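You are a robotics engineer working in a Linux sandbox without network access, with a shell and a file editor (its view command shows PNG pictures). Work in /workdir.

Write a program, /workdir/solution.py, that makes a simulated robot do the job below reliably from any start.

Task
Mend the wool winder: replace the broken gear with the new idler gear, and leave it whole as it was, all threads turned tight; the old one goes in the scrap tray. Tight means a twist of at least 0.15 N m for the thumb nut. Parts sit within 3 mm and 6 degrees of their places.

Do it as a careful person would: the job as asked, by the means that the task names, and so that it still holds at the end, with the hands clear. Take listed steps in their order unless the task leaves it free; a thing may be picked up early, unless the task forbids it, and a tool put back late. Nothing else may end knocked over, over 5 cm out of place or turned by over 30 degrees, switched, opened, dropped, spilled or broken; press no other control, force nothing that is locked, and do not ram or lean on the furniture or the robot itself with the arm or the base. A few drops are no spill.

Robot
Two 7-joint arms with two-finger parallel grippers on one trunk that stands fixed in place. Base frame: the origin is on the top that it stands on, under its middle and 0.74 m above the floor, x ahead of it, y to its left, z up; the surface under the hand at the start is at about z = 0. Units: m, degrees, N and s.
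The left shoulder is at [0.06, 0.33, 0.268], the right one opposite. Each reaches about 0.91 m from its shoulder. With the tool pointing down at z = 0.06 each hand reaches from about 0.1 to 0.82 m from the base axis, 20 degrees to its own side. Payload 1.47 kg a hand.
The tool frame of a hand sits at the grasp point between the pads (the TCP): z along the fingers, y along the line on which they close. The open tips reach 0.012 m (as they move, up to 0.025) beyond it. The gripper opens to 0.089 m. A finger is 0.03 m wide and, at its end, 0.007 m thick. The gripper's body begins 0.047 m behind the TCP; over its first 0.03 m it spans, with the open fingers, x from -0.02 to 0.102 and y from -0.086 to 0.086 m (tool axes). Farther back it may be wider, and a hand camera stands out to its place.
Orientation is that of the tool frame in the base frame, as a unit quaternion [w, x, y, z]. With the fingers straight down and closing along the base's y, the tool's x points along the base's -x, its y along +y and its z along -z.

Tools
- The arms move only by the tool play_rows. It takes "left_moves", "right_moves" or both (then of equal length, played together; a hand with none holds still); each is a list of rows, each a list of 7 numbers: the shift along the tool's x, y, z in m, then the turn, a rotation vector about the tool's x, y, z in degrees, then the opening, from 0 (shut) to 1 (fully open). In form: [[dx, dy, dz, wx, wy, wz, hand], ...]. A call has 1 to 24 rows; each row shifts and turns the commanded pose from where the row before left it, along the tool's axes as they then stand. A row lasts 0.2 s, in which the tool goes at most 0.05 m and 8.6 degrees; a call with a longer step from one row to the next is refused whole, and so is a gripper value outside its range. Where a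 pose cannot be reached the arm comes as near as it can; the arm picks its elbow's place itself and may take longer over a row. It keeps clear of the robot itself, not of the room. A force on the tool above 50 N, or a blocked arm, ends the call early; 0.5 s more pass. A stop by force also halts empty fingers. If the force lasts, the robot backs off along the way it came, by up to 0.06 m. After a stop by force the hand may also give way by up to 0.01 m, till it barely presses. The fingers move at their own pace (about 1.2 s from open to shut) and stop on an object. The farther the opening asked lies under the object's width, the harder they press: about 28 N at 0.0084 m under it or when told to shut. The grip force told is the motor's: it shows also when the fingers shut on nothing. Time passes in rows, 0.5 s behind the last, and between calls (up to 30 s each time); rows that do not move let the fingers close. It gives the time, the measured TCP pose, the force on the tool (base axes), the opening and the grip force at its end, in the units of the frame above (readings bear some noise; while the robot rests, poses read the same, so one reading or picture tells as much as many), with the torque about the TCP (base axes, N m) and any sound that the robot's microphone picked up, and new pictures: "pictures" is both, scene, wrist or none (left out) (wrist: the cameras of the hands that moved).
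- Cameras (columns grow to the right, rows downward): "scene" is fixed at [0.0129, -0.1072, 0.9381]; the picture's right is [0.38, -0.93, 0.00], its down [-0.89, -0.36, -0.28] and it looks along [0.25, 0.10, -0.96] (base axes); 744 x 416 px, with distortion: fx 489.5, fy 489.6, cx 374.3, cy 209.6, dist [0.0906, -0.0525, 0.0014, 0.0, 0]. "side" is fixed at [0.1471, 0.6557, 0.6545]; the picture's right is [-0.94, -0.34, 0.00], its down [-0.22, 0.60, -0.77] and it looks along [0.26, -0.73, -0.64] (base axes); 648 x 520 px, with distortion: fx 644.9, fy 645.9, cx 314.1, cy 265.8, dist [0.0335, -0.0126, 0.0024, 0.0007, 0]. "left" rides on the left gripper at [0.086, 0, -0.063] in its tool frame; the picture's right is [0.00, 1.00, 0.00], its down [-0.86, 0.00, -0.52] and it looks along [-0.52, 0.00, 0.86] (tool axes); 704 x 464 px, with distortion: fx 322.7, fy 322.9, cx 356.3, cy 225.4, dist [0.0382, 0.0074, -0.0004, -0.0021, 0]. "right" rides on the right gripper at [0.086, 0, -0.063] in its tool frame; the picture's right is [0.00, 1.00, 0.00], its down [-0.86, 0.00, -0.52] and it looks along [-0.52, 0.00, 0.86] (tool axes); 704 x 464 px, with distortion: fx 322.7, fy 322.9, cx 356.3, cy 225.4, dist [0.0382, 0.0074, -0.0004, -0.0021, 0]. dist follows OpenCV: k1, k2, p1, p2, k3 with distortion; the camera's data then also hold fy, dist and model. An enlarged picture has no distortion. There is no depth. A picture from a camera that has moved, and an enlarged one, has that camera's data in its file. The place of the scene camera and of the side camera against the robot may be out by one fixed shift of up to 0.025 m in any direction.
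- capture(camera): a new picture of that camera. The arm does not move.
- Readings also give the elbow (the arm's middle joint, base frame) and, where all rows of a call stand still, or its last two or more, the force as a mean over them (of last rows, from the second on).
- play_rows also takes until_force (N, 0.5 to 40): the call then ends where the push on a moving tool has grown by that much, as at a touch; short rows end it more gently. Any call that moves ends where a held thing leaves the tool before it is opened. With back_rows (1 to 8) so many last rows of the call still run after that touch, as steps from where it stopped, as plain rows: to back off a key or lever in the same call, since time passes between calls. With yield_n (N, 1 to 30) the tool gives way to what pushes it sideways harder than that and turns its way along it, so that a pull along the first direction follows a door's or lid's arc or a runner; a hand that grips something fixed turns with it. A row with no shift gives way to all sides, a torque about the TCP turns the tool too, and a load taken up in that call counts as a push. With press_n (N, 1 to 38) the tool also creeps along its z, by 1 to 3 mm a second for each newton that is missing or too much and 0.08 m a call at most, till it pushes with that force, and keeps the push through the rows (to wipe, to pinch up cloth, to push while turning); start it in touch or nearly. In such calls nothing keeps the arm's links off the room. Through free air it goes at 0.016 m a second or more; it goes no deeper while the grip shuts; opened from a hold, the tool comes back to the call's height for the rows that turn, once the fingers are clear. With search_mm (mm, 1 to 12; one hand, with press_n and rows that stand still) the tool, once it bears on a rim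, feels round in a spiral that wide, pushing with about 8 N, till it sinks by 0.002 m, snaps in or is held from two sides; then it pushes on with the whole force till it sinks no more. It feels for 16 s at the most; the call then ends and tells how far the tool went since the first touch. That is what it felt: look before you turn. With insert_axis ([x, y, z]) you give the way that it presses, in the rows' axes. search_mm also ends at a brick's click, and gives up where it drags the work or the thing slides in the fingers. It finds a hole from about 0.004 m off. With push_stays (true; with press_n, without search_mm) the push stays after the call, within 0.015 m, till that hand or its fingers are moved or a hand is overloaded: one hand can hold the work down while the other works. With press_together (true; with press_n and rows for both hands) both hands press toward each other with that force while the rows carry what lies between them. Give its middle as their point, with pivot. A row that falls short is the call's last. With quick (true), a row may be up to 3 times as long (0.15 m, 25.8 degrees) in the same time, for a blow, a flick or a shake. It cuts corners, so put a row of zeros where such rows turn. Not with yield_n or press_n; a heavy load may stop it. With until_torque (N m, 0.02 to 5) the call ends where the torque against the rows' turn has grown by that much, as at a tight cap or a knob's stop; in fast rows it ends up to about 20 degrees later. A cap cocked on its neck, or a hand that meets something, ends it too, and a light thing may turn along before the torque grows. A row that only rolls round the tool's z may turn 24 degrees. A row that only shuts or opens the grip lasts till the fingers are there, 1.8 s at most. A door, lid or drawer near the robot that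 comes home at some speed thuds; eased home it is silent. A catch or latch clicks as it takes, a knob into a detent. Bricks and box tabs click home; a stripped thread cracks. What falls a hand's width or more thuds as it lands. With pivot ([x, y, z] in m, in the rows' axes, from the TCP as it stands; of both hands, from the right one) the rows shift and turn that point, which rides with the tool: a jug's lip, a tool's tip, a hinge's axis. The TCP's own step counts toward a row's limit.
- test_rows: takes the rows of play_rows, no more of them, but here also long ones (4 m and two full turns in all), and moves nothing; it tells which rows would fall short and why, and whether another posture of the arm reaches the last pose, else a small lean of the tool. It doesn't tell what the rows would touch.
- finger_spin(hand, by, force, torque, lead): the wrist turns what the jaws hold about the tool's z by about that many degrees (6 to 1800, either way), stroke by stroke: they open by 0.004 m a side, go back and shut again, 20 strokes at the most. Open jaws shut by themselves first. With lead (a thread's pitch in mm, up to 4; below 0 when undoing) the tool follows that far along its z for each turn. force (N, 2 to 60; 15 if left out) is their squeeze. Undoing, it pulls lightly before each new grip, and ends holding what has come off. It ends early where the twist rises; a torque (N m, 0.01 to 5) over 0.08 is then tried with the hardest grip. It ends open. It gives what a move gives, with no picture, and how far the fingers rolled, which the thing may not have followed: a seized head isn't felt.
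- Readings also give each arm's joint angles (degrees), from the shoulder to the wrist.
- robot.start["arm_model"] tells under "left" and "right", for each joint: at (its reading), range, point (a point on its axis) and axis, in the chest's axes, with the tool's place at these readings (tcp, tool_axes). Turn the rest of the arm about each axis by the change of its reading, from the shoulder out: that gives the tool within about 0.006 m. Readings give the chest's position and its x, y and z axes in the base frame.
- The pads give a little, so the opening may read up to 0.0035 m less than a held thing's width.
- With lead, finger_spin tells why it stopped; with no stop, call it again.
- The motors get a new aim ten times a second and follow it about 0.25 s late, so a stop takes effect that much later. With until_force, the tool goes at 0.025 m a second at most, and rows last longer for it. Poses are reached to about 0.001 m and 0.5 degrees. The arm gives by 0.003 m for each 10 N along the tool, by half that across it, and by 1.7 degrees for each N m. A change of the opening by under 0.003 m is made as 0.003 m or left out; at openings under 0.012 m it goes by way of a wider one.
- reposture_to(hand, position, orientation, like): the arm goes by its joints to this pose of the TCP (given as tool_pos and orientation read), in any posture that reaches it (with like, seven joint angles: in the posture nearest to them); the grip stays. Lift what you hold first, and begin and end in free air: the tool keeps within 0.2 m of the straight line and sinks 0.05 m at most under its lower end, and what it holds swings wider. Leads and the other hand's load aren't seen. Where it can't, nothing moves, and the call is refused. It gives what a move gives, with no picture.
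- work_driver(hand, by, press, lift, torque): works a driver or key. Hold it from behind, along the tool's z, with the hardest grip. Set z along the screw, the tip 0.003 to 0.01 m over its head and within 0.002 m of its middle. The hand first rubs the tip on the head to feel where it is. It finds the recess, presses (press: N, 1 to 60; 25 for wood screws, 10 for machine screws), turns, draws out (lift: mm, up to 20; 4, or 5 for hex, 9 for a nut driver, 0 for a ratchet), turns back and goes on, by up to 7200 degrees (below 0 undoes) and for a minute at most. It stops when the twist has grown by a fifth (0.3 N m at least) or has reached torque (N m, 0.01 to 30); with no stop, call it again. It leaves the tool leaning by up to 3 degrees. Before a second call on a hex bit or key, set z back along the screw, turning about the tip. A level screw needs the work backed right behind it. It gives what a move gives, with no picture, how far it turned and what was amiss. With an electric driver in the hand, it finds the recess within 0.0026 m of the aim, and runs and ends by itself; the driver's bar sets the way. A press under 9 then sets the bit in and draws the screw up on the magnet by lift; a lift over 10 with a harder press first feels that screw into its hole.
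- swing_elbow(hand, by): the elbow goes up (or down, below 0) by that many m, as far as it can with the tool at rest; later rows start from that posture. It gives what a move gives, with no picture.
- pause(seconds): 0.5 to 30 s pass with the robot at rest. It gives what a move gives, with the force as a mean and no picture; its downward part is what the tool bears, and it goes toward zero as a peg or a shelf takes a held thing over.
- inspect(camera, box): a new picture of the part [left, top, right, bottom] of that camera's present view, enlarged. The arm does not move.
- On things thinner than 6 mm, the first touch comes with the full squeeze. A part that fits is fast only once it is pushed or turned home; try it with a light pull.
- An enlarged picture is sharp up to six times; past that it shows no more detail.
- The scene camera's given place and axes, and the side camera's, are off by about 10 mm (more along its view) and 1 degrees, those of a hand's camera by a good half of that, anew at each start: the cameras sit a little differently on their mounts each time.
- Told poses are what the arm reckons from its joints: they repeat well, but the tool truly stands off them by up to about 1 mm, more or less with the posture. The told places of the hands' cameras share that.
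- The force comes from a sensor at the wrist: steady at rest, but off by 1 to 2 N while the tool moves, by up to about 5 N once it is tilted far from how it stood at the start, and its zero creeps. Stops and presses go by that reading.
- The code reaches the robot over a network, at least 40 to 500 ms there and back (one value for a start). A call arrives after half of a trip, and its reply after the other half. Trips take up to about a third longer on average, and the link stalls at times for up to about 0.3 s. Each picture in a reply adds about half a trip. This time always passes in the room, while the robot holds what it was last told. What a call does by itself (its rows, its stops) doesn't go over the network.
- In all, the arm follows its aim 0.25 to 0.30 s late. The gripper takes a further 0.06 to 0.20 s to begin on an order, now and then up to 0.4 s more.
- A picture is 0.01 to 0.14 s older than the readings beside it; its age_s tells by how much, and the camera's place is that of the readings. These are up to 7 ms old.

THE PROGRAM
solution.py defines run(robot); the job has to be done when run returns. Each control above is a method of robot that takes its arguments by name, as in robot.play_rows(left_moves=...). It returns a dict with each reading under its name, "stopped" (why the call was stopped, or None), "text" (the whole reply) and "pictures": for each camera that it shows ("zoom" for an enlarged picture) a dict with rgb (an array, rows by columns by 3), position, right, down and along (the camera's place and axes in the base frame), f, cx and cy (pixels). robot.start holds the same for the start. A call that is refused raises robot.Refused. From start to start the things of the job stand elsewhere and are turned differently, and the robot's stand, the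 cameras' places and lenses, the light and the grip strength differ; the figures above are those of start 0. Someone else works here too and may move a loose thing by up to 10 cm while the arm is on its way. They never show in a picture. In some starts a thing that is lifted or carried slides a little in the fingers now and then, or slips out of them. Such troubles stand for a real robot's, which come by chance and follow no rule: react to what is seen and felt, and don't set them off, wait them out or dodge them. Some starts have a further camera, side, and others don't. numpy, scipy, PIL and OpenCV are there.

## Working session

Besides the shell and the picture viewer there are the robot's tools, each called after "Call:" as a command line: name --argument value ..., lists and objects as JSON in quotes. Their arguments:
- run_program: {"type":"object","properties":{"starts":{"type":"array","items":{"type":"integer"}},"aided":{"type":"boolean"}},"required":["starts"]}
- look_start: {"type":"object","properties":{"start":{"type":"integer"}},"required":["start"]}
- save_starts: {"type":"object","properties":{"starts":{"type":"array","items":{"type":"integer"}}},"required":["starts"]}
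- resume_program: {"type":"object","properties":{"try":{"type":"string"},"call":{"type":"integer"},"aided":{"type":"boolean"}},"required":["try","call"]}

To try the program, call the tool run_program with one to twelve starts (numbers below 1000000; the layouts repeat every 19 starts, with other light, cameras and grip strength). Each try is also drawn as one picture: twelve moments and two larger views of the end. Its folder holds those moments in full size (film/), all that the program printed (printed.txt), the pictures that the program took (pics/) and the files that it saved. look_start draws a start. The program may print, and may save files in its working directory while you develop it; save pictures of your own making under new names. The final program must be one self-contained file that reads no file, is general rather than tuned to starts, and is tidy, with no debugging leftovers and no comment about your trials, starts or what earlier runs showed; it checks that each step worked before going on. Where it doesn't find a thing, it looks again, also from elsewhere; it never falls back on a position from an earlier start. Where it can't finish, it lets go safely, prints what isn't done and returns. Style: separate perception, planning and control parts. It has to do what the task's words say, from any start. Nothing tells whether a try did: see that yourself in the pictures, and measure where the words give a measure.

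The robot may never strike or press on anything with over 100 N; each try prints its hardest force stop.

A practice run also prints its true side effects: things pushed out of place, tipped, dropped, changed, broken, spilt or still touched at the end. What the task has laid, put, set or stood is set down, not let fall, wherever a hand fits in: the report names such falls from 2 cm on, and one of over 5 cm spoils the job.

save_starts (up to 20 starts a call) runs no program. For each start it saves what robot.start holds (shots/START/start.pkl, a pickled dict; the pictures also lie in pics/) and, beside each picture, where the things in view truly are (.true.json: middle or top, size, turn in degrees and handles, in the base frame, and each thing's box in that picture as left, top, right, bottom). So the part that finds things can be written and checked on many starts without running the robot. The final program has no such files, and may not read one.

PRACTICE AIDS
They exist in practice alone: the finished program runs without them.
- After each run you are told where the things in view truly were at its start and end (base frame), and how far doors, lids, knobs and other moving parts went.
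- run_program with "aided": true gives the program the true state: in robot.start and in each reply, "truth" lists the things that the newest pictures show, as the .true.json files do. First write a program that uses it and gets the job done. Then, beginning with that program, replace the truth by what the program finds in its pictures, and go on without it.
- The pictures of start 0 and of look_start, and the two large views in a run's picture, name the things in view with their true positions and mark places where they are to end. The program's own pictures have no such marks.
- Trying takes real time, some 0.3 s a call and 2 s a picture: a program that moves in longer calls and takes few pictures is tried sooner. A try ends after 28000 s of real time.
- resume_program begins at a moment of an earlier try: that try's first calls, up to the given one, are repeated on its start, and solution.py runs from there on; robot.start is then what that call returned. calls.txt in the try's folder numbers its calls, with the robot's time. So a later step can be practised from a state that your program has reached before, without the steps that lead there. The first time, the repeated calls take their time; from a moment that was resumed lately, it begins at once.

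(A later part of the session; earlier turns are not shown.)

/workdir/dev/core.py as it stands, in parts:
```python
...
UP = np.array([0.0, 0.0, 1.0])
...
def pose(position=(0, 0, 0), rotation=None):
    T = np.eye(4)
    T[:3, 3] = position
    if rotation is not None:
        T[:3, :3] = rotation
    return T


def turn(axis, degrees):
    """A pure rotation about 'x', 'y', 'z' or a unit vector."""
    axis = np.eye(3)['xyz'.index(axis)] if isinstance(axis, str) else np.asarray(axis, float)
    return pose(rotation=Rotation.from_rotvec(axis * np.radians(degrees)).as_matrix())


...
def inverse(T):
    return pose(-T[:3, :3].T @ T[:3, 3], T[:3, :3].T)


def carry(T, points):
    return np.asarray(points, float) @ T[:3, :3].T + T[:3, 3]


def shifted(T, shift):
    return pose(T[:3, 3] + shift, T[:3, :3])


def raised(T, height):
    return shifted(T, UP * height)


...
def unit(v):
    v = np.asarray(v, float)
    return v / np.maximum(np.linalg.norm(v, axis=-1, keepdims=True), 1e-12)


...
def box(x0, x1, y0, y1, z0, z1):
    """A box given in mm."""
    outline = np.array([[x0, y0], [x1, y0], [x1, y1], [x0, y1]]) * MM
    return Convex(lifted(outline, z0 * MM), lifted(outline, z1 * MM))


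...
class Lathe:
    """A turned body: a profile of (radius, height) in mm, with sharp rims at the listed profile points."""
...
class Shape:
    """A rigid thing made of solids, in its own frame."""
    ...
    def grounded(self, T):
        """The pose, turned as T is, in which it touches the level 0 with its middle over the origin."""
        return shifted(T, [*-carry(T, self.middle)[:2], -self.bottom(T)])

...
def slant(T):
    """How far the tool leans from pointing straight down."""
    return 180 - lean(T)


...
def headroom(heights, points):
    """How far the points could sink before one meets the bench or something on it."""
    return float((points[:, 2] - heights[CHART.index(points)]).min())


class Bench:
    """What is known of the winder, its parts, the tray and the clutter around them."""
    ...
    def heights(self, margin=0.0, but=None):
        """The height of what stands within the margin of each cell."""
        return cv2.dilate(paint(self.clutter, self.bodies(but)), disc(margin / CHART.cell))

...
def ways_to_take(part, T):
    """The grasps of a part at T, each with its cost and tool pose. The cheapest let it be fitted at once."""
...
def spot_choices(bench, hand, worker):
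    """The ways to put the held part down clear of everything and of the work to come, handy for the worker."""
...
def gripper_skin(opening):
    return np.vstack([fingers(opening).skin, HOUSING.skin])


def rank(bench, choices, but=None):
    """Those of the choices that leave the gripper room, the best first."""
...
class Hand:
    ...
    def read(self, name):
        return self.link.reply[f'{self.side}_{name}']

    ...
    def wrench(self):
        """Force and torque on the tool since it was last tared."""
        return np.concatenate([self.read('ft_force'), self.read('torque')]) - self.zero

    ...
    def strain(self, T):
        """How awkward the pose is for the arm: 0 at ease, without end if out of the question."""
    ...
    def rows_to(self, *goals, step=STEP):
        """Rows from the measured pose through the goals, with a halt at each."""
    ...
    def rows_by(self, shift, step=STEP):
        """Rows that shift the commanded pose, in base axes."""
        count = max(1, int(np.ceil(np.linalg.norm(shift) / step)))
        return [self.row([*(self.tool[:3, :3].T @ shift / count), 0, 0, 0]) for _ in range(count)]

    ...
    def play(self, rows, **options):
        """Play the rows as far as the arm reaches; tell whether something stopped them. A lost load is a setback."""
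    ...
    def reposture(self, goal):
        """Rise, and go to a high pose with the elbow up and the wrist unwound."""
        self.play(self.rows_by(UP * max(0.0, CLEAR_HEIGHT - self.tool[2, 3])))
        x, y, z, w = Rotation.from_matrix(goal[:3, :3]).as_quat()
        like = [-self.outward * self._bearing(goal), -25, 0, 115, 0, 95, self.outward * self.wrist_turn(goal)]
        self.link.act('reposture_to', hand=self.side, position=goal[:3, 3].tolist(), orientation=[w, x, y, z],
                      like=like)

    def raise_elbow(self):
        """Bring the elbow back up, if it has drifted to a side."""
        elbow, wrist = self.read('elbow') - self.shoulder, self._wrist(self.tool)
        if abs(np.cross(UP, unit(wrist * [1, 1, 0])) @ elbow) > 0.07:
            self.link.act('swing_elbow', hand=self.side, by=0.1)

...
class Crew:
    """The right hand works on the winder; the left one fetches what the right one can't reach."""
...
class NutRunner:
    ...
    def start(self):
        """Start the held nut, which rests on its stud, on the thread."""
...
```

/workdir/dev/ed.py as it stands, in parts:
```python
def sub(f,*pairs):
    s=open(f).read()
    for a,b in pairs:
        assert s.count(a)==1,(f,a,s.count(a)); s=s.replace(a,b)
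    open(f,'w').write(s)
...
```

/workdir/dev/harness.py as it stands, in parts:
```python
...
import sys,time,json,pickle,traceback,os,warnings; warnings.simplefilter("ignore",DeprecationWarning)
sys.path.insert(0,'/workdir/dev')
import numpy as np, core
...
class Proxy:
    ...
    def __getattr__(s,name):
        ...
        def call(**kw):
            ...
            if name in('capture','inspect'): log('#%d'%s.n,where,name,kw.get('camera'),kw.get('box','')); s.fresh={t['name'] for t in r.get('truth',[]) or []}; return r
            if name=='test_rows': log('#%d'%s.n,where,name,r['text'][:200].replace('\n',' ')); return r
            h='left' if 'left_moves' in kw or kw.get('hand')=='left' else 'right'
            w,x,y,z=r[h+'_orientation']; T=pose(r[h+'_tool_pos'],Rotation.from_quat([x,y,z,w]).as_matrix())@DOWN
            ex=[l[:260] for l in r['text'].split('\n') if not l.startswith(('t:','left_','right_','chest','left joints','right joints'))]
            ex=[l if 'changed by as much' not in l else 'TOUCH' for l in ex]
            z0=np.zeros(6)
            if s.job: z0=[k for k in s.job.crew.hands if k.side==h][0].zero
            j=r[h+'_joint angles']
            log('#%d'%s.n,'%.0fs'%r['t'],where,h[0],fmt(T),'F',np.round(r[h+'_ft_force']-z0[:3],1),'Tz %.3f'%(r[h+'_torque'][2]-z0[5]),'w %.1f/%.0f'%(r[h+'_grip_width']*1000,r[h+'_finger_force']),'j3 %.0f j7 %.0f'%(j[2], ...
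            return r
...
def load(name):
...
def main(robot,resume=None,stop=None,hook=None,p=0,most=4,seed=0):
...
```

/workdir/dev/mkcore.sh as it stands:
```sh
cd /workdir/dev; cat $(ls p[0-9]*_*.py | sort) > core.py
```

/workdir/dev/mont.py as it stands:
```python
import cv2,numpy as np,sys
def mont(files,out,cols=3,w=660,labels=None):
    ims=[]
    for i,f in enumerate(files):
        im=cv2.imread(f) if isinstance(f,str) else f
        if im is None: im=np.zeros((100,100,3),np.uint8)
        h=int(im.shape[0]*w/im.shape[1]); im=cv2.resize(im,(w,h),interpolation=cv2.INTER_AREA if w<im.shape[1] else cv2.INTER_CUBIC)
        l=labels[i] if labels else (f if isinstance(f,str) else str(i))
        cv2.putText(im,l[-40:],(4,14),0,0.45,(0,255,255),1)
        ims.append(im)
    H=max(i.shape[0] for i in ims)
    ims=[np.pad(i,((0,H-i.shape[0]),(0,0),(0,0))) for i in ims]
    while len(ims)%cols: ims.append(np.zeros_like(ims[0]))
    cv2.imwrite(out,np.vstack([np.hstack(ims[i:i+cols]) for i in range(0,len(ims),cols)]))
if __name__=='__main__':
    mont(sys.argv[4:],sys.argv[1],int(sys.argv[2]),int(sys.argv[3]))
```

```bash
cd /workdir; python3 - <<'EOF'
import cv2,glob,sys,json,numpy as np
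sys.path.insert(0,'dev')
from mont import mont
np.set_printoptions(suppress=True,precision=3)
P='runs/076_start1076/pics/'
ns=['332_right','337_zoom','345_zoom','351_zoom','360_zoom','369_right','376_zoom','385_right','394_zoom','396_zoom','407_zoom','410_zoom','413_zoom','424_zoom','425_right','429_zoom','431_zoom','444_zoom','448_zoom','457_zoom']
mont([P+n+'.png' for n in ns],'/tmp/m.png',5,256,ns)
import core
for n in ns:
    d=json.load(open(P+n+'.json'))
    print(n,np.array(d['position']),np.array(d['along']))
EOF
awk '$1>=349 && $1<=404' runs/076_start1076/calls.txt | awk '{printf "%s:%s:%s ", $1,$2,substr($4,1,2)}'; sed -n 1046,1176p solution.py
```

```text
332_right [ 0.266 -0.076  0.454] [-0.163 -0.005 -0.987]
337_zoom [ 0.164 -0.249  0.193] [-0.225  0.059 -0.973]
345_zoom [ 0.147 -0.095  0.114] [-0.132 -0.857 -0.498]
351_zoom [ 0.17  -0.204  0.199] [-0.23  -0.291 -0.929]
360_zoom [ 0.202 -0.103  0.175] [-0.634 -0.532 -0.561]
369_right [0.127 0.024 0.422] [-0.005 -0.399 -0.917]
376_zoom [ 0.128 -0.163  0.26 ] [-0.227  0.082 -0.97 ]
385_right [ 0.178 -0.167  0.459] [-0.087  0.023 -0.996]
394_zoom [ 0.206 -0.308  0.178] [-0.047  0.405 -0.913]
396_zoom [ 0.191 -0.3    0.12 ] [-0.078  0.433 -0.898]
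407_zoom [ 0.273 -0.518  0.21 ] [ 0.022  0.055 -0.998]
410_zoom [ 0.235 -0.566  0.142] [ 0.458  0.55  -0.698]
413_zoom [ 0.234 -0.566  0.081] [ 0.46   0.558 -0.691]
424_zoom [ 0.384 -0.474  0.174] [-0.544 -0.01  -0.839]
425_right [ 0.384 -0.474  0.174] [-0.544 -0.01  -0.839]
429_zoom [ 0.4   -0.472  0.142] [-0.715 -0.075 -0.695]
431_zoom [ 0.401 -0.472  0.083] [-0.715 -0.075 -0.695]
444_zoom [0.159 0.045 0.215] [-0.127  0.581 -0.804]
448_zoom [0.158 0.045 0.254] [-0.121  0.577 -0.808]
457_zoom [ 0.155 -0.098  0.227] [-0.521 -0.159 -0.838]
349:738.6:te 350:741.6:pl 351:743.5:pl 352:746.2:pl 353:747.3:pl 354:748.6:pl 355:750.0:pl 356:753.2:pl 357:753.4:in 358:759.2:te 359:761.7:pl 360:761.8:in 361:767.2:pl 362:767.3:in 363:771.4:pl 364:772.8:pl 365:774.8:te 366:780.2:pl 367:782.2:pl 368:783.5:sw 369:785.3:pl 370:788.2:pl 371:789.6:pl 372:792.9:pl 373:793.0:in 374:793.2:ca 375:794.4:in 376:800.9:te 377:802.5:pl 378:802.6:in 379:807.3:pl 380:807.4:in 381:812.2:pl 382:813.6:pl 383:815.7:te 384:822.9:pl 385:825.5:pl 386:827.0:sw 387:828.9:pl 388:831.3:pl 389:833.5:pl 390:835.4:pl 391:837.8:pl 392:837.9:in 393:841.2:te 394:843.0:pl 395:845.4:pl 396:845.5:in 397:848.9:te 398:853.1:pl 399:854.4:sw 400:856.2:pl 401:859.1:pl 402:860.4:pl 403:863.6:pl 404:863.7:in # ======================================================================================
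# Planning: grasps, places to put things, and routes
# ======================================================================================

Choice = namedtuple('Choice', 'hand pose opening penalty detail', defaults=(0.0, None))    # one pose for one tool
Grasp = namedtuple('Grasp', 'pinch side pitch', defaults=(-1, 0))

SPARE_OPENING = 0.016       # how much wider than a part the fingers are as they come down on it,
RELEASE = 0.009             # and as they let it go
TIP_GAP = 0.0015            # how far fingertips stay above what a part lies on
PAD_HALF_WIDTH = 0.016
AJAR = 0.036                # the least opening through which the camera sees what lies ahead of the fingers
HOVER = 0.06
DRAG_COST = 45
MARGIN_COSTS = ((0.018, 0), (0.012, 1), (0.006, 2), (0.003, 3), (0, 7))     # the less room, the worse


def tool_for(part, T, grasp):
    """The tool's pose for the grasp of the part at T, its fingertips no lower than the part; None if there is none."""
    pinch, side, pitch = grasp
    centre = T @ pinch.frame
    across = side * centre[:3, 1]
    if abs(across[2]) > 0.45:
        return None
    if abs(across[2]) < 0.12 and lean(T) > 0.01:
        across = unit(across * [1, 1, 0])
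    down = unit(across * across[2] - UP)
    axes = pose(centre[:3, 3], np.column_stack([np.cross(across, down), across, down])) @ turn('y', pitch)
    tips = axes @ pose((0, 0, pinch.depth))
    slope = tips[2, 0]
    sunk = (part.shape.bottom(T) + TIP_GAP - tips[2, 3]
            + PAD_HALF_WIDTH * abs(slope) + (pinch.width / 2 + SPARE_OPENING) * abs(across[2]))
    aside = np.clip(sunk / max(abs(slope), 1e-6), 0, 0.01) * np.sign(slope) * (pitch != 0)
    back = max(0.0, sunk - aside * slope) / -tips[2, 2]
    return tips @ pose((aside, 0, -back - fingertip(pinch.width))) if back < 0.8 * pinch.depth else None


def usual_grip(part):
    return tool_for(part, np.eye(4), Grasp(part.pinches[0]))


def best_rest(part, pinch, hold):
    """How a part that is held so is best put on a level top: the cost, and its pose over the origin as it is let go.

    It may be let go leaning, as far as it rights itself. If it can't be stood up at once, it is put on its side."""
    stances = [(turn(pinch.frame[:3, 1], share * part.steady), abs(share)) for share in (0, 0.5, -0.5, 1, -1)]
    stances += [(turn('y', angle) @ inverse(pinch.frame), None) for angle in (90, 180, 270)]
    best = np.inf, None
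    for stance, risk in stances:
        stance = part.shape.grounded(stance)
        tool = stance @ inverse(hold)
        if slant(tool) < 66:
            drop = max(0.0, TIP_GAP - fingers(pinch.width).bottom(tool), 0.013 - HOUSING.bottom(tool))
            cost = (lean(stance) / 5 if risk is None else 1.5 * risk) + drop / 0.003 + slant(tool) / 30
            if drop < 0.015 and cost < best[0]:
                best = cost, raised(stance, drop)
    return best


def fouls(part, T, tool, pinch):
    """Whether the fingers would meet the rest of the part as they come down and shut."""
    stages = [(0, 0.002), (0, SPARE_OPENING), (0.015, SPARE_OPENING), (0.03, SPARE_OPENING)]
    return any(fingers(pinch.width + spare).meets(carry(inverse(backed(tool, back)) @ T, part.shape.skin))
               for back, spare in stages)


def ways_to_take(part, T):
    """The grasps of a part at T, each with its cost and tool pose. The cheapest let it be fitted at once."""
    ways = []
    for pinch, side, pitch in product(part.pinches, (-1, 1), (0, 15, -15, 28, -28, 38, -38, 48, -48, 58, -58)):
        grasp = Grasp(pinch, side, pitch)
        tool = tool_for(part, T, grasp)
        if tool is not None and HOUSING.bottom(tool) > 0.012 and not (pinch.makeshift and fouls(part, T, tool, pinch)):
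            cost = best_rest(part, pinch, inverse(tool) @ T)[0] + slant(tool) / 30 + 3.5 * (slant(tool) > 12)
            if part.period == 360:
                cost += 2 * (pinch is not part.pinches[0]) + 8 * pinch.makeshift + (side > 0)
            ways.append((cost, tool, grasp))
    return sorted(ways, key=lambda way: way[0])


def snag_cost(part, tool):
    """How much the tool's pose is like those in which getting at the part has failed."""
    return sum(8 * (abs(snag[:3, 1] @ tool[:3, 1]) > 0.75) + 3 * (swing(snag, tool) < 14)
               for snag in part.snags if distance(flat(snag), flat(tool)) < 0.04)


def grasp_choices(bench, hands, part):
    """The ways to pick the loose part up, and nothing else with it; the first hand is preferred."""
    heights = bench.heights(but=part)
    return [Choice(hand, tool, grasp.pinch.width + SPARE_OPENING, cost + snag_cost(part, tool) + 3 * order, grasp)
            for cost, tool, grasp in ways_to_take(part, part.pose) for order, hand in enumerate(hands)
            if headroom(heights, carry(tool, jaws(grasp.pinch.width).skin)) > 0]


def way_out(bench, part):
    """The level shift that gives a part that is hemmed in the most room."""
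    skin = carry(raised(part.pose, 0.003), part.shape.skin)
    solid, *near = (bench.heights(margin, but=part) for margin in (0, 0.009, 0.018, 0.027))

    def overlap(heights, shift):
        return np.mean(skin[:, 2] < heights[CHART.index(skin + shift)])

    def cost(shift):
        return (10 * max(overlap(solid, shift * share) for share in (0.25, 0.5, 0.75, 1))
                + sum(overlap(heights, shift) for heights in near) + 2 * np.linalg.norm(shift))

    shifts = [turn('z', yaw)[:3, 0] * length for yaw in range(0, 360, 15) for length in (0.015, 0.03, 0.05)]
    return min(shifts, key=cost)


def drag_choices(bench, hands, part):
    """The ways to set shut fingertips on top of the part and draw it into the open; any fair grasp is better."""
    skin = carry(part.pose, part.shape.skin)
    crest = skin[skin[:, 2] > skin[:, 2].max() - 0.002]
    top = np.append(crest[:, :2].mean(axis=0), crest[:, 2].max())
    heights, shift, choices = bench.heights(but=part), way_out(bench, part), []
    for yaw, (pitch, aside) in product(range(0, 360, 20), ((0, 0), (0, 10), (0, -10), (25, 15), (45, 15), (-25, -15))):
        tool = pointing_down(top, yaw, pitch) @ pose((aside * MM, 0, -fingertip(0)))
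        stations = [carry(tool, gripper_skin(0)) + shift * share for share in (0.5, 1)]
        if headroom(heights, np.vstack(stations + [carry(backed(tool, HOVER), gripper_skin(AJAR))])) > 0:
            cost = DRAG_COST + abs(aside) / 5 + abs(pitch) / 15 + snag_cost(part, tool)
            choices += [Choice(hand, tool, 0.0, cost + 3 * order, shift) for order, hand in enumerate(hands)]
    return choices


def cramped(heights, tool, places):
    """For each of the places, whether the gripper's body lacks room with the tool shifted there from the origin."""
    points = places[:, None] + carry(tool, HOUSING.skin[::15])
    return (points[..., 2] < heights[CHART.index(points)]).any(axis=1)
```

View /tmp/m.png

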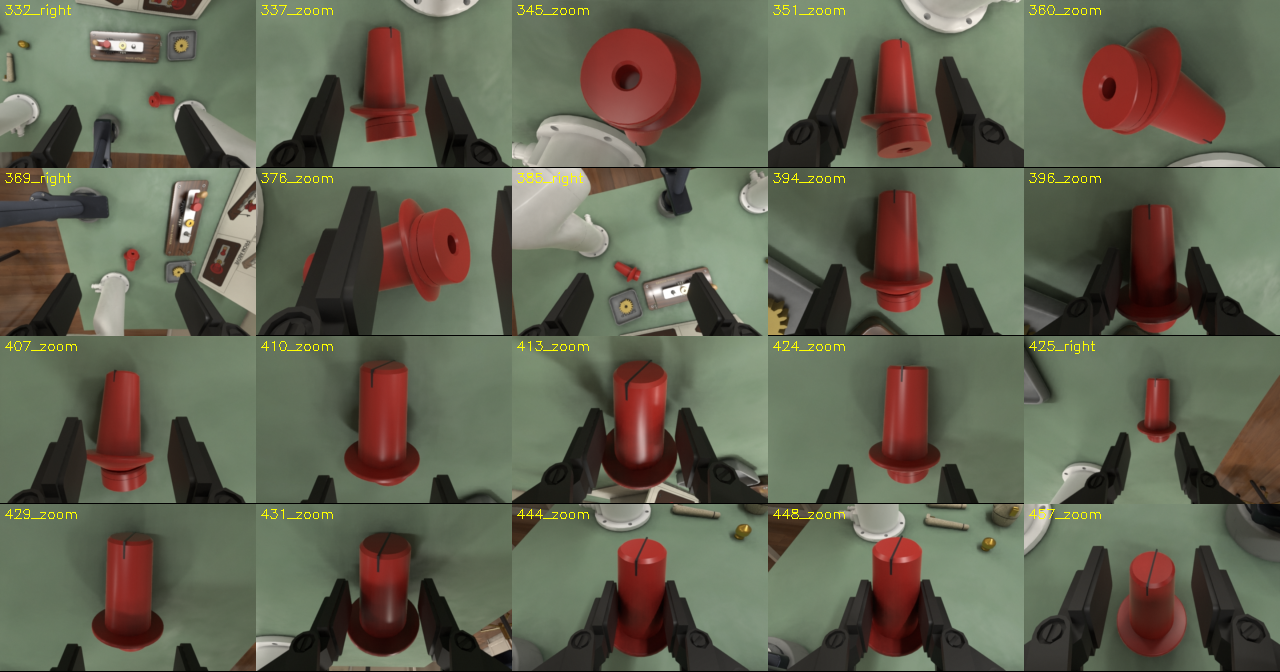

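```bash
cd /workdir; sed -n 1220,1277p solution.py; grep -n "HOUSING =" -B3 -A32 solution.py | sed -n 1,60p; sed -n 898,960p solution.py
```

```text
def seat_choices(bench, hand):
    """The ways to put the held part on its seat; the camera is best over the crank's end of the winder."""
    winder = bench.winder.pose
    choices = []
    for seat in hand.load.twins(hand.load.seat):
        tool = winder @ seat @ inverse(hand.hold)
        askew = abs(wrap(twist(tool) - heading(winder) - 180))
        choices.append(Choice(hand, tool, hand.pinch.width + RELEASE, askew / 3, seat))
    return choices


@cache
def gripper_skin(opening):
    return np.vstack([fingers(opening).skin, HOUSING.skin])


def rank(bench, choices, but=None):
    """Those of the choices that leave the gripper room, the best first."""
    charts = [(bench.heights(margin, but), cost) for margin, cost in MARGIN_COSTS]
    ranked = []
    for choice in choices:
        cost = choice.penalty + choice.hand.strain(choice.pose)
        if cost < np.inf and HOUSING.bottom(choice.pose) > 0.012:
            points = carry(choice.pose, gripper_skin(round(choice.opening, 3)))
            ranked.append((cost + next((c for heights, c in charts if headroom(heights, points) > 0), np.inf), choice))
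    return [choice for cost, choice in sorted(ranked, key=lambda pair: pair[0]) if cost < np.inf]


def alike(a, b):
    return a.hand is b.hand and distance(a.pose[:3, 3], b.pose[:3, 3]) < 0.04 and swing(a.pose, b.pose) < 14


def plan_routes(bench, hand, goal):
    """Ways to the goal, the lowest first. Each lists its corners: straight up, across on the level, straight down."""
    start = hand.tool
    skin = gripper_skin(round(max(hand.width, hand.opening), 3))
    if hand.load:
        skin = np.vstack([skin, carry(hand.hold, hand.load.shape.skin)])
    heights = bench.heights(margin=0.009)
    level = max(start[2, 3], goal[2, 3])
    first, last = (raised(T, level - T[2, 3]) for T in (start, goal))
    across = np.cross(UP, unit(last[:3, 3] - first[:3, 3]))
    halfway = hand.trail(first, last, count=2)[0]
    detours = [[], [pose(first[:3, 3], last[:3, :3])], [pose(last[:3, 3], first[:3, :3])]]
    detours += [[shifted(halfway, across * side)] for side in (0.08, -0.08, 0.16, -0.16)]
    routes = []
    for detour in detours:
        corners = [first] + detour + [last]
        legs = list(zip(corners, corners[1:]))
        poses = [T for a, b in legs for T in hand.trail(a, b, step=0.01, sweep=5)]
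        rise = max(0.0, 0.008 - min(headroom(heights, carry(T, skin)) for T in poses))
        cost = rise + 0.2 * sum(distance(flat(a), flat(b)) for a, b in legs) + 0.005 * len(detour)
        if level + rise < 0.5 and all(abs(hand.wrist_turn(T)) < 172 for T in detour):
            routes.append((cost, [raised(T, rise) for T in corners] + [goal]))
    return [route for _, route in sorted(routes, key=lambda pair: pair[0])]

374-
375-TRUNK = Shape(Lathe([(52, 0), (52, 45)]), Block(box(-120, 78, -34, 34, 0, 120), box(-25, 25, -25, 25, 0, 900)),
376-              *[Placed(Lathe([(66, 0), (66, 15), (55, 15), (55, 360)]), at(60, y)) for y in (-330, 330)])
377:HOUSING = Shape(Block(box(-22, 22, -53, 53, -80, -47), box(-52, 38, -55, 55, -200, -80),
378-                      box(-55, 55, -55, 55, -300, -200), box(38, 110, -16, 16, -110, -58)))
379-
380-FULL_OPENING = 0.0888
381-DOWN = turn('y', 180)
382-
383-
384-def fingertip(opening):
385-    """How far the fingers reach beyond the TCP."""
386-    return np.interp(opening, [0, 0.022, 0.032, 0.05, 0.07, FULL_OPENING],
387-                     [0.0242, 0.0249, 0.0248, 0.0228, 0.0183, 0.0123])
388-
389-
390-@cache
391-def fingers(opening):
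392-    """Pads, their backs, knuckles and links, in the tool's frame."""
393-    inner, tip = opening / 2 / MM, fingertip(opening) / MM
394-    one_side = [(16, 0, 7, tip - 42, tip), (8, 0, 15, tip - 42, tip - 9), (13, 0, 24, tip - 62, tip - 41),
395-                (7, 20, 38, tip - 80, tip - 51), (7, 30, 54 - inner / 4, tip - 100, tip - 63)]
396-    return Shape(Block(*[box(-half, half, *sorted((side * (inner + y0), side * (inner + y1))), z0, z1)
397-                         for half, y0, y1, z0, z1 in one_side for side in (1, -1)]))
398-
399-
400-@cache
401-def jaws(opening):
402-    """The pads and the space between them."""
403-    half, tip = opening / 2 / MM + 8, fingertip(opening) / MM
404-    return Shape(Block(box(-16, 16, -half, half, tip - 42, tip)))
405-
406-
407-def pointing_down(position, yaw, pitch=0.0):
408-    """A tool pose; at yaw 0 the camera is on the side of -x, and a pitch above 0 raises it."""
409-    return upright(*position, yaw) @ DOWN @ turn('y', pitch)
# ======================================================================================
# Perception: what stands where on the bench
# ======================================================================================

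CHART = Grid((-0.15, -0.75), (0.85, 0.75), 0.003)
TALL = 0.28                 # the height that is assumed wherever the bench hasn't been seen


def paint(heights, bodies):
    """Raise the chart's heights to the tops of the bodies, each a shape and its pose."""
    layer = np.zeros(CHART.shape, np.float32)
    corners = [carry(T, piece.corners) for shape, T in bodies for piece in shape.pieces]
    for points in sorted(corners, key=lambda points: points[:, 2].max()):
        CHART.fill(layer, points, float(points[:, 2].max()))
    return np.maximum(heights, layer)


def tops_of(things):
    return paint(0, [(thing.shape, thing.pose) for thing in things])


def carve(heights, view, winder):
    """Lower the chart's heights to where the view sees bare bench, or the winder's dark base, past each spot."""
    base = view.covered([(BASE.pieces, winder, 0.003)]) & ~view.tints['pale']
    bare = ((view.tints['bench'] | base) & ~view.covered(view.blockers)).astype(np.uint8)
    bare = cv2.erode(cv2.medianBlur(bare, 3), disc(1)).astype(np.float32)
    for z in np.arange(0, TALL, 0.02):
        plan = CHART.points(z)
        rays = plan - view.eye
        cells = (heights > z) & (np.hypot(rays[..., 0], rays[..., 1]) < -rays[..., 2] * 0.85)
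        pixels = np.full(CHART.shape + (2,), -9.0)
        pixels[cells] = view.project(plan[cells])
        heights[sample(bare, pixels, cv2.BORDER_CONSTANT) > 0.5] = z


def headroom(heights, points):
    """How far the points could sink before one meets the bench or something on it."""
    return float((points[:, 2] - heights[CHART.index(points)]).min())


class Bench:
    """What is known of the winder, its parts, the tray and the clutter around them."""

    def __init__(self):
        self.winder = Thing('winder', FRAME, 'any', 360)
        self.tray = Thing('scrap tray', TRAY, 'pale', 90)
        self.parts = make_parts()
        for part in self.parts[:-1]:
            self.note(part, seated=True)
        self.clutter = np.full(CHART.shape, TALL, np.float32)
        self.bad_spots = []                            # where putting a part down has been of no use

    def note(self, part, seated):
        """Record that the part has come onto its seat, or off it."""
        part.seated, part.pose = seated, None
        if self.winder.pose is not None:
            part.last_seen = flat(self.winder.pose @ part.seat)
        fitted = [part for part in self.parts if part.seated]
        red = [Placed(part.tinted, part.seat) for part in fitted if part.tint == 'red']
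        self.winder.shape = winder_with(fitted)
        self.winder.tint, self.winder.tinted = ('red', Shape(*red)) if red else ('any', self.winder.shape)

    def chart(self, views):
```

```bash
cd /workdir; cat > solution.py <<'EOF'
import sys, json; sys.path.insert(0,'/workdir/dev')
from core import *
np.set_printoptions(suppress=True, precision=3)
def run(robot):
    crew = Crew(robot, Bench()); h = crew.worker
    def tool(n):
        d = json.load(open(f'/workdir/runs/076_start1076/pics/{n}_zoom.json'))
        return pose(d['position'], np.column_stack([d['right'], d['down'], d['along']])) @ inverse(h.camera)
    def show(tag):
        r = h.link.reply
        print(tag, h.tool[:3, 3], 'z', h.tool[:3, 2], h.read('joint angles'), h.read('elbow'), h.read('ft_force'), r['stopped'])
    crew.helper.reposture(crew.helper.rest); h.reposture(h.rest)
    A, B = tool('431'), tool('444')
    print('A', A[:3, 3], A[:3, 2], slant(A), 'B', B[:3, 3], B[:3, 2], slant(B), 'next', tool('457')[:3, 3], slant(tool('457')))
    h.opening = 0.03
    h.play(h.rows_to(raised(A, 0.3), raised(A, 0.03))); show('A')
    h.play(h.rows_to(raised(A, 0.25), raised(B, A[2, 3] + 0.25 - B[2, 3]), raised(B, 0.0))); show('B')
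    h.raise_elbow(); show('elbow')
    for k in range(5):
        h.play(h.rows_by(-UP * 0.014, 0.005), until_force=4); show('down')
        if h.link.reply['stopped']: break
    robot.capture(camera='scene'); robot.capture(camera='side')
EOF
```

```text
(no output)
```

Call:
run_program --starts '[1076]' --aided true

```text
start 1076: the program ran to its end; ended at 27 s after 14 calls; force stops 0; side effects: none; picture: runs/077_start1076/film.png
truly, at the start (base frame, m): drive gear middle [0.315, -0.005, 0.043], turned -90.0 degrees; spindle gear middle [0.315, -0.089, 0.042], turned -90.0 degrees; idler gear middle [0.256, 0.12, 0.006], turned -175.0 degrees; bridge plate middle [0.315, -0.041, 0.036], turned -90.0 degrees; thumb nut middle [0.315, -0.053, 0.048], turned -90.0 degrees; crank middle [0.315, 0.008, 0.077], turned -90.0 degrees; winding cone middle [0.315, -0.093, 0.104], turned -90.0 degrees; broken gear middle [0.315, -0.053, 0.024], turned -90.0 degrees; dish top [0.328, -0.262, 0.004], turned -85.0 degrees; scrap tray middle [0.328, -0.262, 0.009], turned -85.0 degrees; wool winder leaflet middle [0.532, -0.106, 0.133], turned -95.0 degrees; finial middle [0.305, 0.29, 0.015], turned 180.0 degrees; bust section middle [0.358, 0.4, 0.04], turned -100.0 degrees; padded arm middle [0.222, 0.354, 0.007], turned -93.0 degrees
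truly, at the end (base frame, m): drive gear middle [0.315, -0.005, 0.043], turned -90.0 degrees; idler gear middle [0.256, 0.12, 0.006], turned -175.0 degrees; bridge plate middle [0.315, -0.041, 0.036], turned -90.0 degrees; thumb nut middle [0.315, -0.053, 0.048], turned -90.0 degrees; crank middle [0.315, 0.008, 0.077], turned -90.0 degrees; winding cone middle [0.315, -0.093, 0.104], turned -90.0 degrees; broken gear middle [0.315, -0.053, 0.024], turned -90.0 degrees; dish top [0.328, -0.262, 0.004], turned -85.0 degrees; finial middle [0.305, 0.29, 0.015], turned 180.0 degrees; padded arm middle [0.222, 0.354, 0.007], turned -93.0 degrees; padded arm middle [0.223, 0.434, 0.007], turned -86.0 degrees; scrap tray middle [0.328, -0.262, 0.009], turned -85.0 degrees; bust section middle [0.358, 0.4, 0.04], turned -100.0 degrees; dress form foot middle [0.285, 0.55, 0.013], turned -90.0 degrees; wool winder leaflet middle [0.532, -0.106, 0.133], turned -95.0 degrees; hip section middle [0.335, 0.69, 0.023], turned -78.0 degrees
A [ 0.302 -0.483  0.043] [-0.255 -0.025 -0.967] 14.82711401050608 B [0.152 0.07  0.111] [-0.178  0.907 -0.381] 67.61821392928923 next [ 0.137 -0.107  0.122] 64.07765224756078
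A [ 0.301 -0.483  0.073] z [-0.259 -0.026 -0.966] [-36.1, -9.2, 9.0, 154.2, -9.0, 48.0, -26.5] [0.0681, -0.326, 0.5659] [0.3, -0.5, 0.2] None
B [0.151 0.07  0.109] z [-0.178  0.906 -0.383] [4.1, -7.6, 58.5, 163.6, 132.4, 56.9, -157.4] [0.0451, -0.2858, 0.5619] [3.8, 1.5, -2.7] None
elbow [0.151 0.07  0.109] z [-0.178  0.906 -0.383] [4.1, -7.6, 58.5, 163.6, 132.4, 56.9, -157.4] [0.0451, -0.2858, 0.5619] [3.8, 1.5, -2.7] None
down [0.152 0.071 0.095] z [-0.178  0.906 -0.383] [2.2, 0.2, 58.5, 162.2, 132.7, 54.5, -164.6] [0.0871, -0.284, 0.561] [3.7, 1.3, -2.8] None
down [0.151 0.07  0.081] z [-0.179  0.905 -0.386] [2.2, 7.6, 56.7, 160.9, 133.1, 52.3, -171.5] [0.125, -0.2839, 0.5549] [3.7, 1.3, -2.6] None
down [0.152 0.07  0.067] z [-0.181  0.905 -0.384] [13.2, 11.3, 44.6, 159.9, 133.5, 53.4, -175.0] [0.1431, -0.2731, 0.548] [3.9, 1.4, -2.7] None
down [0.152 0.071 0.053] z [-0.18   0.906 -0.384] [36.8, 12.5, 21.1, 159.4, 134.2, 58.0, -174.9] [0.1379, -0.248, 0.5429] [3.7, 1.2, -2.5] None
down [0.152 0.071 0.039] z [-0.178  0.907 -0.383] [53.5, 15.4, 4.6, 158.8, 135.4, 62.5, -175.5] [0.133, -0.2241, 0.5369] [3.7, 1.6, -2.8] None
```

```bash
cd /workdir; cp dev/sol072.py solution.py; python3 dev/mont.py /tmp/m.png 2 640 $(ls runs/077_start1076/pics/*.png | tail -2); sed -n 1985,2052p solution.py; sed -n 2106,2142p solution.py
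```

```text
    def take(self, part):
        """Get the part into a hand, from wherever it is; gives that hand."""
        for hand in self.crew.hands:
            if hand.load is part:
                return hand
            if hand.load:
                self.set_down(hand)
        for other in self.bench.parts:
            if not other.seated:
                self.crew.locate(other)
        return self.take_off(part) if part.seated or self.bench.on_shaft(part, part.pose) else self.pick_up(part)

    def come_down(self, hand, tool):
        """Lower the open fingers from a hover round what they are to take."""
        hand.go(backed(tool, hand.tool[2, 3] - tool[2, 3] - 0.01), tool, step=0.005, until_force=4)

    def take_off(self, part):
        """Take a part off its shaft, and lift it clear."""
        bench, hand = self.bench, self.crew.worker
        pinch, grip = part.pinches[0], usual_grip(part)
        seat = bench.winder.pose @ part.seat
        T = seat if part.seated else part.nearest_twin(part.pose, seat)
        self.crew.approach([Choice(hand, T @ grip, pinch.width + SPARE_OPENING)], HOVER, f'the {part.name}', but=part)
        if part.seated:
            T = seat = self.crew.sight_winder(part) @ part.seat
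        elif self.crew.confirm(hand, part, T):
            T = part.pose
        else:
            raise Setback(f'the {part.name} has moved')
        self.come_down(hand, T @ grip)
        bench.note(part, seated=False)
        if part.fixing == 'thread':
            height = T[2, 3] - seat[2, 3]
            NutRunner(hand, part, raised(T, -height)).undo(height)
            T = hand.tool @ inverse(grip)
        hand.close_on(part, pinch, T)
        if not hand.lift(max(0.02, SHAFT_TOPS - T[2, 3]), force=38 if part.fixing == 'click' else 15, step=0.004):
            raise Setback(f"the {part.name} doesn't come off")
        return hand

    def pick_up(self, part, make_room=True):
        """Take a loose part with the hand that is best placed for it.

        If it is hemmed in, it is first dragged into the open, or else the nearest other part is moved away."""
        bench, crew = self.bench, self.crew
        for _ in range(7):
            crew.locate(part)
            choices, T = grasp_choices(bench, crew.hands, part) + drag_choices(bench, crew.hands, part), part.pose
            try:
                hand, tool, _, _, way = crew.approach(choices, HOVER, f'the {part.name}', but=part)
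            except OutOfReach:
                others = [other for other in bench.neighbours(part) if make_room and other in bench.parts]
                if not others:
                    part.lose()
                    raise
                self.set_down(self.pick_up(others[0], make_room=False))
                continue
            if hand.opening < AJAR:
                hand.set_opening(AJAR)
            if not hand.calibrated:
                crew.calibrate(hand)
            elif crew.confirm(hand, part, T):
                part.snags.append(tool)
                tool = part.pose @ inverse(T) @ tool
                if isinstance(way, Grasp):
                    return self.grasp(hand, part, tool, way)
                self.drag(hand, part, tool, way)
        raise Setback(f"the {part.name} can't be got hold of")
        self.crew.locate(gear)
        return self.bench.in_tray(gear)

    def check_scrap(self, gear):
        if self.bench.in_tray(gear):
            hand, _ = self.crew.overlook(flat(self.bench.tray.pose), 100, [self.crew.worker])
            for thing in (self.bench.tray, gear):
                self.crew.confirm(hand, thing, thing.pose)
        self.scrap(gear)

    def put_in_tray(self, hand):
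        crew, tray, gear = self.crew, self.bench.tray, hand.load
        crew.locate(tray)
        T = tray.pose
        tool = crew.approach(tray_choices(self.bench, hand), HOVER, 'the scrap tray').pose
        if not crew.confirm(hand, tray, T):
            raise Setback('the scrap tray was moved')
        tool = shifted(tool, tray.pose[:3, 3] - T[:3, 3])
        hand.go(raised(tool, HOVER - 0.01))
        self.lower(hand, tool[2, 3], leeway=0.008)
        crew.confirm(hand, tray, tray.pose)
        crew.confirm(hand, gear, upright(*flat(tool @ hand.hold), TRAY_FLOOR, heading(tool @ hand.hold)))

    # ---- building the winder up again

    def take_upright(self, part):
        """Get the part into the working hand, under it and the right way up, by way of the bench if need be."""
        for moves in range(5):
            hand = self.take(part)
            if hand is self.crew.worker and hand.holds_squarely:
                return hand
            if moves and lean(hand.tool @ hand.hold) < 12:
                self.bench.bad_spots.append(flat(hand.tool))
            self.set_down(hand)
        raise Setback(f"the {part.name} can't be stood up")

    def fit(self, part):
```

View /tmp/m.png

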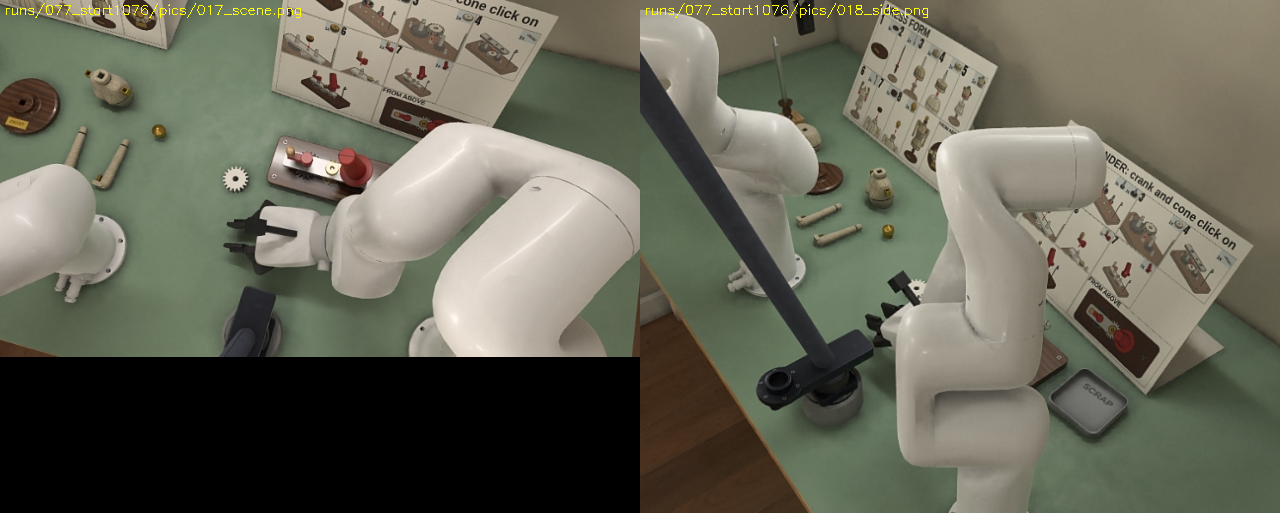

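```bash
cd /workdir; cat dev/ed.py; ls -d runs/069*/ | tr '\n' ' '; ls runs/*/state10.pkl | tail -30 | tr '\n' ' '; python3 - <<'EOF'
import pickle,glob,numpy as np
np.set_printoptions(suppress=True,precision=3)
f=sorted(glob.glob('shots/*/start.pkl'))[0]
s=pickle.load(open(f,'rb'))
m=s['arm_model']['right']
print(m['tcp'],m['tool_axes'])
for p,a in zip(m['point'],m['axis']): print(np.array(m['tool_axes'])@(np.array(p)-m['tcp']),a)
EOF
grep -n "class Lathe" -A22 dev/p2_solids.py; grep -n "def skin" -A14 dev/p2_solids.py
```

```text
def sub(f,*pairs):
    s=open(f).read()
    for a,b in pairs:
        assert s.count(a)==1,(f,a,s.count(a)); s=s.replace(a,b)
    open(f,'w').write(s)
def between(f,a,b,new):
    s=open(f).read(); i=s.index(a); j=s.index(b,i) if b else len(s); open(f,'w').write(s[:i]+new+s[j:])
runs/069_start1040/ runs/069_start1044/ runs/069_start1045/ runs/069_start1046/ runs/069_start1047/ runs/069_start1048/ runs/069_start1049/ runs/069_start1050/ runs/069_start2009/ runs/069_start2028/ runs/069_start2047/ runs/069_start2066/ runs/062_start3015/state10.pkl runs/062_start3016/state10.pkl runs/062_start3017/state10.pkl runs/065_start3019/state10.pkl runs/065_start3020/state10.pkl runs/065_start3021/state10.pkl runs/065_start3023/state10.pkl runs/065_start3024/state10.pkl runs/066_start1022/state10.pkl runs/066_start1023/state10.pkl runs/066_start1024/state10.pkl runs/066_start1025/state10.pkl runs/066_start1026/state10.pkl runs/066_start1027/state10.pkl runs/066_start1028/state10.pkl runs/066_start1029/state10.pkl runs/066_start1030/state10.pkl runs/066_start1031/state10.pkl runs/066_start3022/state10.pkl runs/069_start1040/state10.pkl runs/069_start1044/state10.pkl runs/069_start1045/state10.pkl runs/069_start1046/state10.pkl runs/069_start1047/state10.pkl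 runs/069_start1048/state10.pkl runs/069_start1049/state10.pkl runs/069_start1050/state10.pkl runs/069_start2009/state10.pkl runs/069_start2028/state10.pkl runs/069_start2066/state10.pkl [0.363, -0.146, 0.1195] [[-1.0, -0.0027, 0.0003], [-0.0027, 1.0, 0.0009], [-0.0003, 0.0009, -1.0]]
[ 0.303 -0.183  0.119] [0.0, 0.0, 1.0]
[ 0.303 -0.183  0.119] [-0.8982, 0.4395, 0.0]
[ 0.359 -0.296 -0.145] [-0.1896, -0.3874, 0.9022]
[ 0.321 -0.267 -0.166] [-0.6577, 0.7324, 0.1763]
[ 0.057 -0.051 -0.247] [0.7457, 0.6662, 0.0143]
[ 0.057 -0.051 -0.247] [-0.6663, 0.7457, 0.0009]
[-0.   -0.   -0.15] [-0.0003, 0.0009, -1.0]
89:class Lathe:
90-    """A turned body: a profile of (radius, height) in mm, with sharp rims at the listed profile points."""
91-
92-    def __init__(self, profile, rims=()):
93-        self.profile = np.array(profile, float) * MM
94-        self.rings = [(circle(r, z, np.clip(r / 10, 0.7 * MM, 1.5 * MM)), i in rims)
95-                      for i, (r, z) in enumerate(self.profile)]
96-        self.spans = [(a, b) for a, b in zip(self.profile, self.profile[1:]) if b[1] > a[1]]
97-        self.pieces = [Convex(ring(*a, 16), ring(*b, 16)) for a, b in self.spans]
98-
99-    def edges(self, eye):
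100-        return self._rims(eye) + self._flanks(eye)
101-
102-    def _rims(self, eye):
103-        """Sharp rims, and the stretches of the others where the surface turns away from the eye."""
104-        slopes = np.vstack([(1, 0), np.diff(self.profile, axis=0), (-1, 0)])
105-        found = []
106-        for ((points, directions), sharp), below, above in zip(self.rings, slopes, slopes[1:]):
107-            outward = ((eye - points)[:, :2] * unit(points[:, :2])).sum(axis=1)
108-            facing = [dz * outward > dr * (eye[2] - points[0, 2]) for dr, dz in (below, above)]
109-            bulges = below[0] * above[1] > below[1] * above[0]
110-            keep = sharp | (bulges & (facing[0] != facing[1]))
111-            found.append((points[keep], directions[keep]))
23:    def skin(self):
24-        """Points spread over its surface."""
25-        spacing = np.clip(self.radius / 7, 3 * MM, 10 * MM)
26-        lower, upper = np.split(self.corners, 2)
27-        tips = [np.broadcast_to(cap.mean(axis=0), cap.shape) for cap in (lower, upper)]
28-        loops = [a + (b - a) * share for a, b in ((tips[0], lower), (lower, upper), (upper, tips[1]))
29-                 for share in np.linspace(0, 1, 2 + int(np.linalg.norm(b - a, axis=1).max() / spacing))]
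30-        points = np.vstack([self.corners] + [trace(loop, spacing)[0] for loop in loops])
31-        return points[np.unique(np.rint(points / (0.7 * spacing)), axis=0, return_index=True)[1]]
32-
33-    def hides(self, points, eye, grow):
34-        """Whether the piece, grown by so much, stands between the eye and each point."""
35-        at_point = points @ self.normals.T - self.offsets - grow
36-        at_eye = self.normals @ eye - self.offsets - grow
37-        with np.errstate(divide='ignore', invalid='ignore'):
--
193:    def skin(self):
194-        return np.vstack([piece.skin for piece in self.pieces])
195-
196-    def bottom(self, T):
197-        """The height of its lowest point at that pose."""
198-        return (self.corners @ T[2, :3]).min() + T[2, 3]
199-
200-    def meets(self, points):
201-        """Whether any of the points lies inside it."""
202-        return any((points @ piece.normals.T < piece.offsets).all(axis=1).any() for piece in self.pieces)
203-
204-    def grounded(self, T):
205-        """The pose, turned as T is, in which it touches the level 0 with its middle over the origin."""
206-        return shifted(T, [*-carry(T, self.middle)[:2], -self.bottom(T)])
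207-
```

```bash
cd /workdir; python3 - <<'EOF'
import sys; sys.path.insert(0,'dev')
from ed import sub
sub('dev/p3_things.py',("box(38, 110, -16, 16, -110, -58)))\n","box(38, 110, -16, 16, -110, -58)))\nFOREARM = Shape(Lathe([(135, -300), (135, -180)]))     # its end lies somewhere in here, as the last joint turns\n"))
sub('dev/p6_plan.py',('''    """Those of the choices that leave the gripper room, the best first."""
''','''    """Those of the choices that leave the gripper room, the best first; a steep lean needs room for the forearm too."""
'''),('''            points = carry(choice.pose, gripper_skin(round(choice.opening, 3)))
''','''            if slant(choice.pose) > 40:
                cost += 8 * (headroom(charts[-1][0], carry(choice.pose, FOREARM.skin)) < 0)
            points = carry(choice.pose, gripper_skin(round(choice.opening, 3)))
'''))
EOF
sh dev/mkcore.sh; awk 'length>120' dev/core.py; for f in runs/*/state10.pkl; do n=${f#*start}; n=${n%%/*}; echo -n "$(dirname $f | sed 's/runs.//'):$((n%19)) "; done | tr ' ' '\n' | tail -45 | tr '\n' ' '
cat > /tmp/t.py <<'EOF'
import sys,json,time,glob; sys.path.insert(0,'/workdir/dev')
import harness, core
from core import *
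def tool(h,n):
    d=json.load(open(f'/workdir/runs/076_start1076/pics/{n}_zoom.json'))
    return pose(d['position'],np.column_stack([d['right'],d['down'],d['along']]))@inverse(h.camera)
full=core.FOREARM
for f in sys.argv[1:]:
    job=harness.load(f); b=job.bench; h=job.crew.worker; cone=b.parts[0]
    A=tool(h,'431')
    z=-unit(A[:3,2]*[1,1,0]); 
    # cone lying on its side, top toward the camera
    for T0 in [cone.shape.grounded(turn('z',0)@turn('y',99))]:
        T=shifted(T0,[0.31,-0.48,0]); cone.pose=T
        ways=ways_to_take(cone,T); cost,t,g=min((w for w in ways if h.strain(w[1])<5),key=lambda w:w[0])
        h.load,h.pinch,h.hold=cone,g.pinch,inverse(t)@T; cone.pose=None
        q=Rotation.from_matrix(t[:3,:3]).as_quat(); h.link.reply['right_tool_pos']=t[:3,3]; h.link.reply['right_orientation']=[q[3],*q[:3]]
        ch=spot_choices(b,h,h)
        out=[]
        for name,F in (('old',Shape(Lathe([(1,-300),(1,-299)]))),('new',full)):
            core.FOREARM=F; t0=time.time(); r=rank(b,ch); c=r[0]
            out.append('%s %s z%s sl %.0f pen %.1f str %.1f room %.0f %.1fs'%(name,c.pose[:3,3]*1000//1,c.pose[:3,2],slant(c.pose),c.penalty,h.strain(c.pose),1000*headroom(b.heights(0),carry(c.pose,full.skin)),time.time()-t0))
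        print(f[5:18],len(full.skin),*out,sep=' | ')
EOF
echo; python3 /tmp/t.py $(ls runs/06[269]*/state10.pkl | awk 'NR%3==0')
```

```text
042_start8:8 045_start19:0 046_start32:13 048_start1005:17 048_start1007:0 048_start1008:1 048_start1009:2 053_start3002:0 053_start3005:3 058_start3007:5 058_start3008:6 058_start3009:7 058_start3011:9 058_start3012:10 062_start3014:12 062_start3015:13 062_start3016:14 062_start3017:15 065_start3019:17 065_start3020:18 065_start3021:0 065_start3023:2 065_start3024:3 066_start1022:15 066_start1023:16 066_start1024:17 066_start1025:18 066_start1026:0 066_start1027:1 066_start1028:2 066_start1029:3 066_start1030:4 066_start1031:5 066_start3022:1 069_start1040:14 069_start1044:18 069_start1045:0 069_start1046:1 069_start1047:2 069_start1048:3 069_start1049:4 069_start1050:5 069_start2009:14 069_start2028:14 069_start2066:14 
062_start3016 | 2266 | old [ 393. -298.   58.] z[ 0.62 -0.61 -0.48] sl 61 pen 0.8 str 0.1 room -55 0.4s | new [ 417. -334.   58.] z[ 0.62 -0.61 -0.48] sl 61 pen 1.2 str 0.0 room 8 0.5s
066_start1023 | 2266 | old [186.  65.  58.] z[-0.01  0.88 -0.48] sl 61 pen -0.7 str 0.0 room 24 0.4s | new [186.  65.  58.] z[-0.01  0.88 -0.48] sl 61 pen -0.7 str 0.0 room 24 0.4s
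066_start1026 | 2266 | old [174.  65.  58.] z[-0.01  0.88 -0.48] sl 61 pen -0.7 str 0.0 room 10 0.4s | new [174.  65.  58.] z[-0.01  0.88 -0.48] sl 61 pen -0.7 str 0.0 room 10 0.4s
066_start1029 | 2266 | old [  90. -114.   58.] z[-0.88 -0.01 -0.48] sl 61 pen 2.7 str 0.4 room -111 0.4s | new [162. 113.  58.] z[-0.01  0.88 -0.48] sl 61 pen 4.2 str 0.0 room 11 0.5s
066_start3022 | 2266 | old [158. -63.  58.] z[-0.62  0.61 -0.48] sl 61 pen 1.0 str 0.3 room 16 0.4s | new [158. -63.  58.] z[-0.62  0.61 -0.48] sl 61 pen 1.0 str 0.3 room 16 0.4s
069_start1045 | 2266 | old [186.  65.  58.] z[-0.01  0.88 -0.48] sl 61 pen -0.8 str 0.0 room 10 0.4s | new [186.  65.  58.] z[-0.01  0.88 -0.48] sl 61 pen -0.8 str 0.0 room 10 0.4s
069_start1048 | 2266 | old [ 461. -379.   58.] z[ 0.88  0.01 -0.48] sl 61 pen 0.0 str 0.0 room 12 0.4s | new [ 461. -379.   58.] z[ 0.88  0.01 -0.48] sl 61 pen 0.0 str 0.0 room 12 0.4s
069_start2009 | 2266 | old [ 305. -390.   58.] z[ 0.01 -0.88 -0.48] sl 61 pen 2.9 str 0.6 room -179 0.4s | new [ 369. -358.   58.] z[ 0.62 -0.61 -0.48] sl 61 pen 3.6 str 1.2 room 3 0.4s
```

```bash
cd /workdir; python3 /tmp/t.py runs/062_start3014/state10.pkl; cat > solution.py <<'EOF'
import sys; sys.path.insert(0,'/workdir/dev'); import harness
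def run(robot): harness.main(robot, stop=3, p=0.7, most=2, seed=5)
EOF
```

```text
062_start3014 | 2266 | old [146.  69.  58.] z[-0.62  0.61 -0.48] sl 61 pen 1.3 str 0.0 room -59 0.4s | new [ 429. -442.   58.] z[ 0.62 -0.61 -0.48] sl 61 pen 1.6 str 0.0 room 2 0.4s
```

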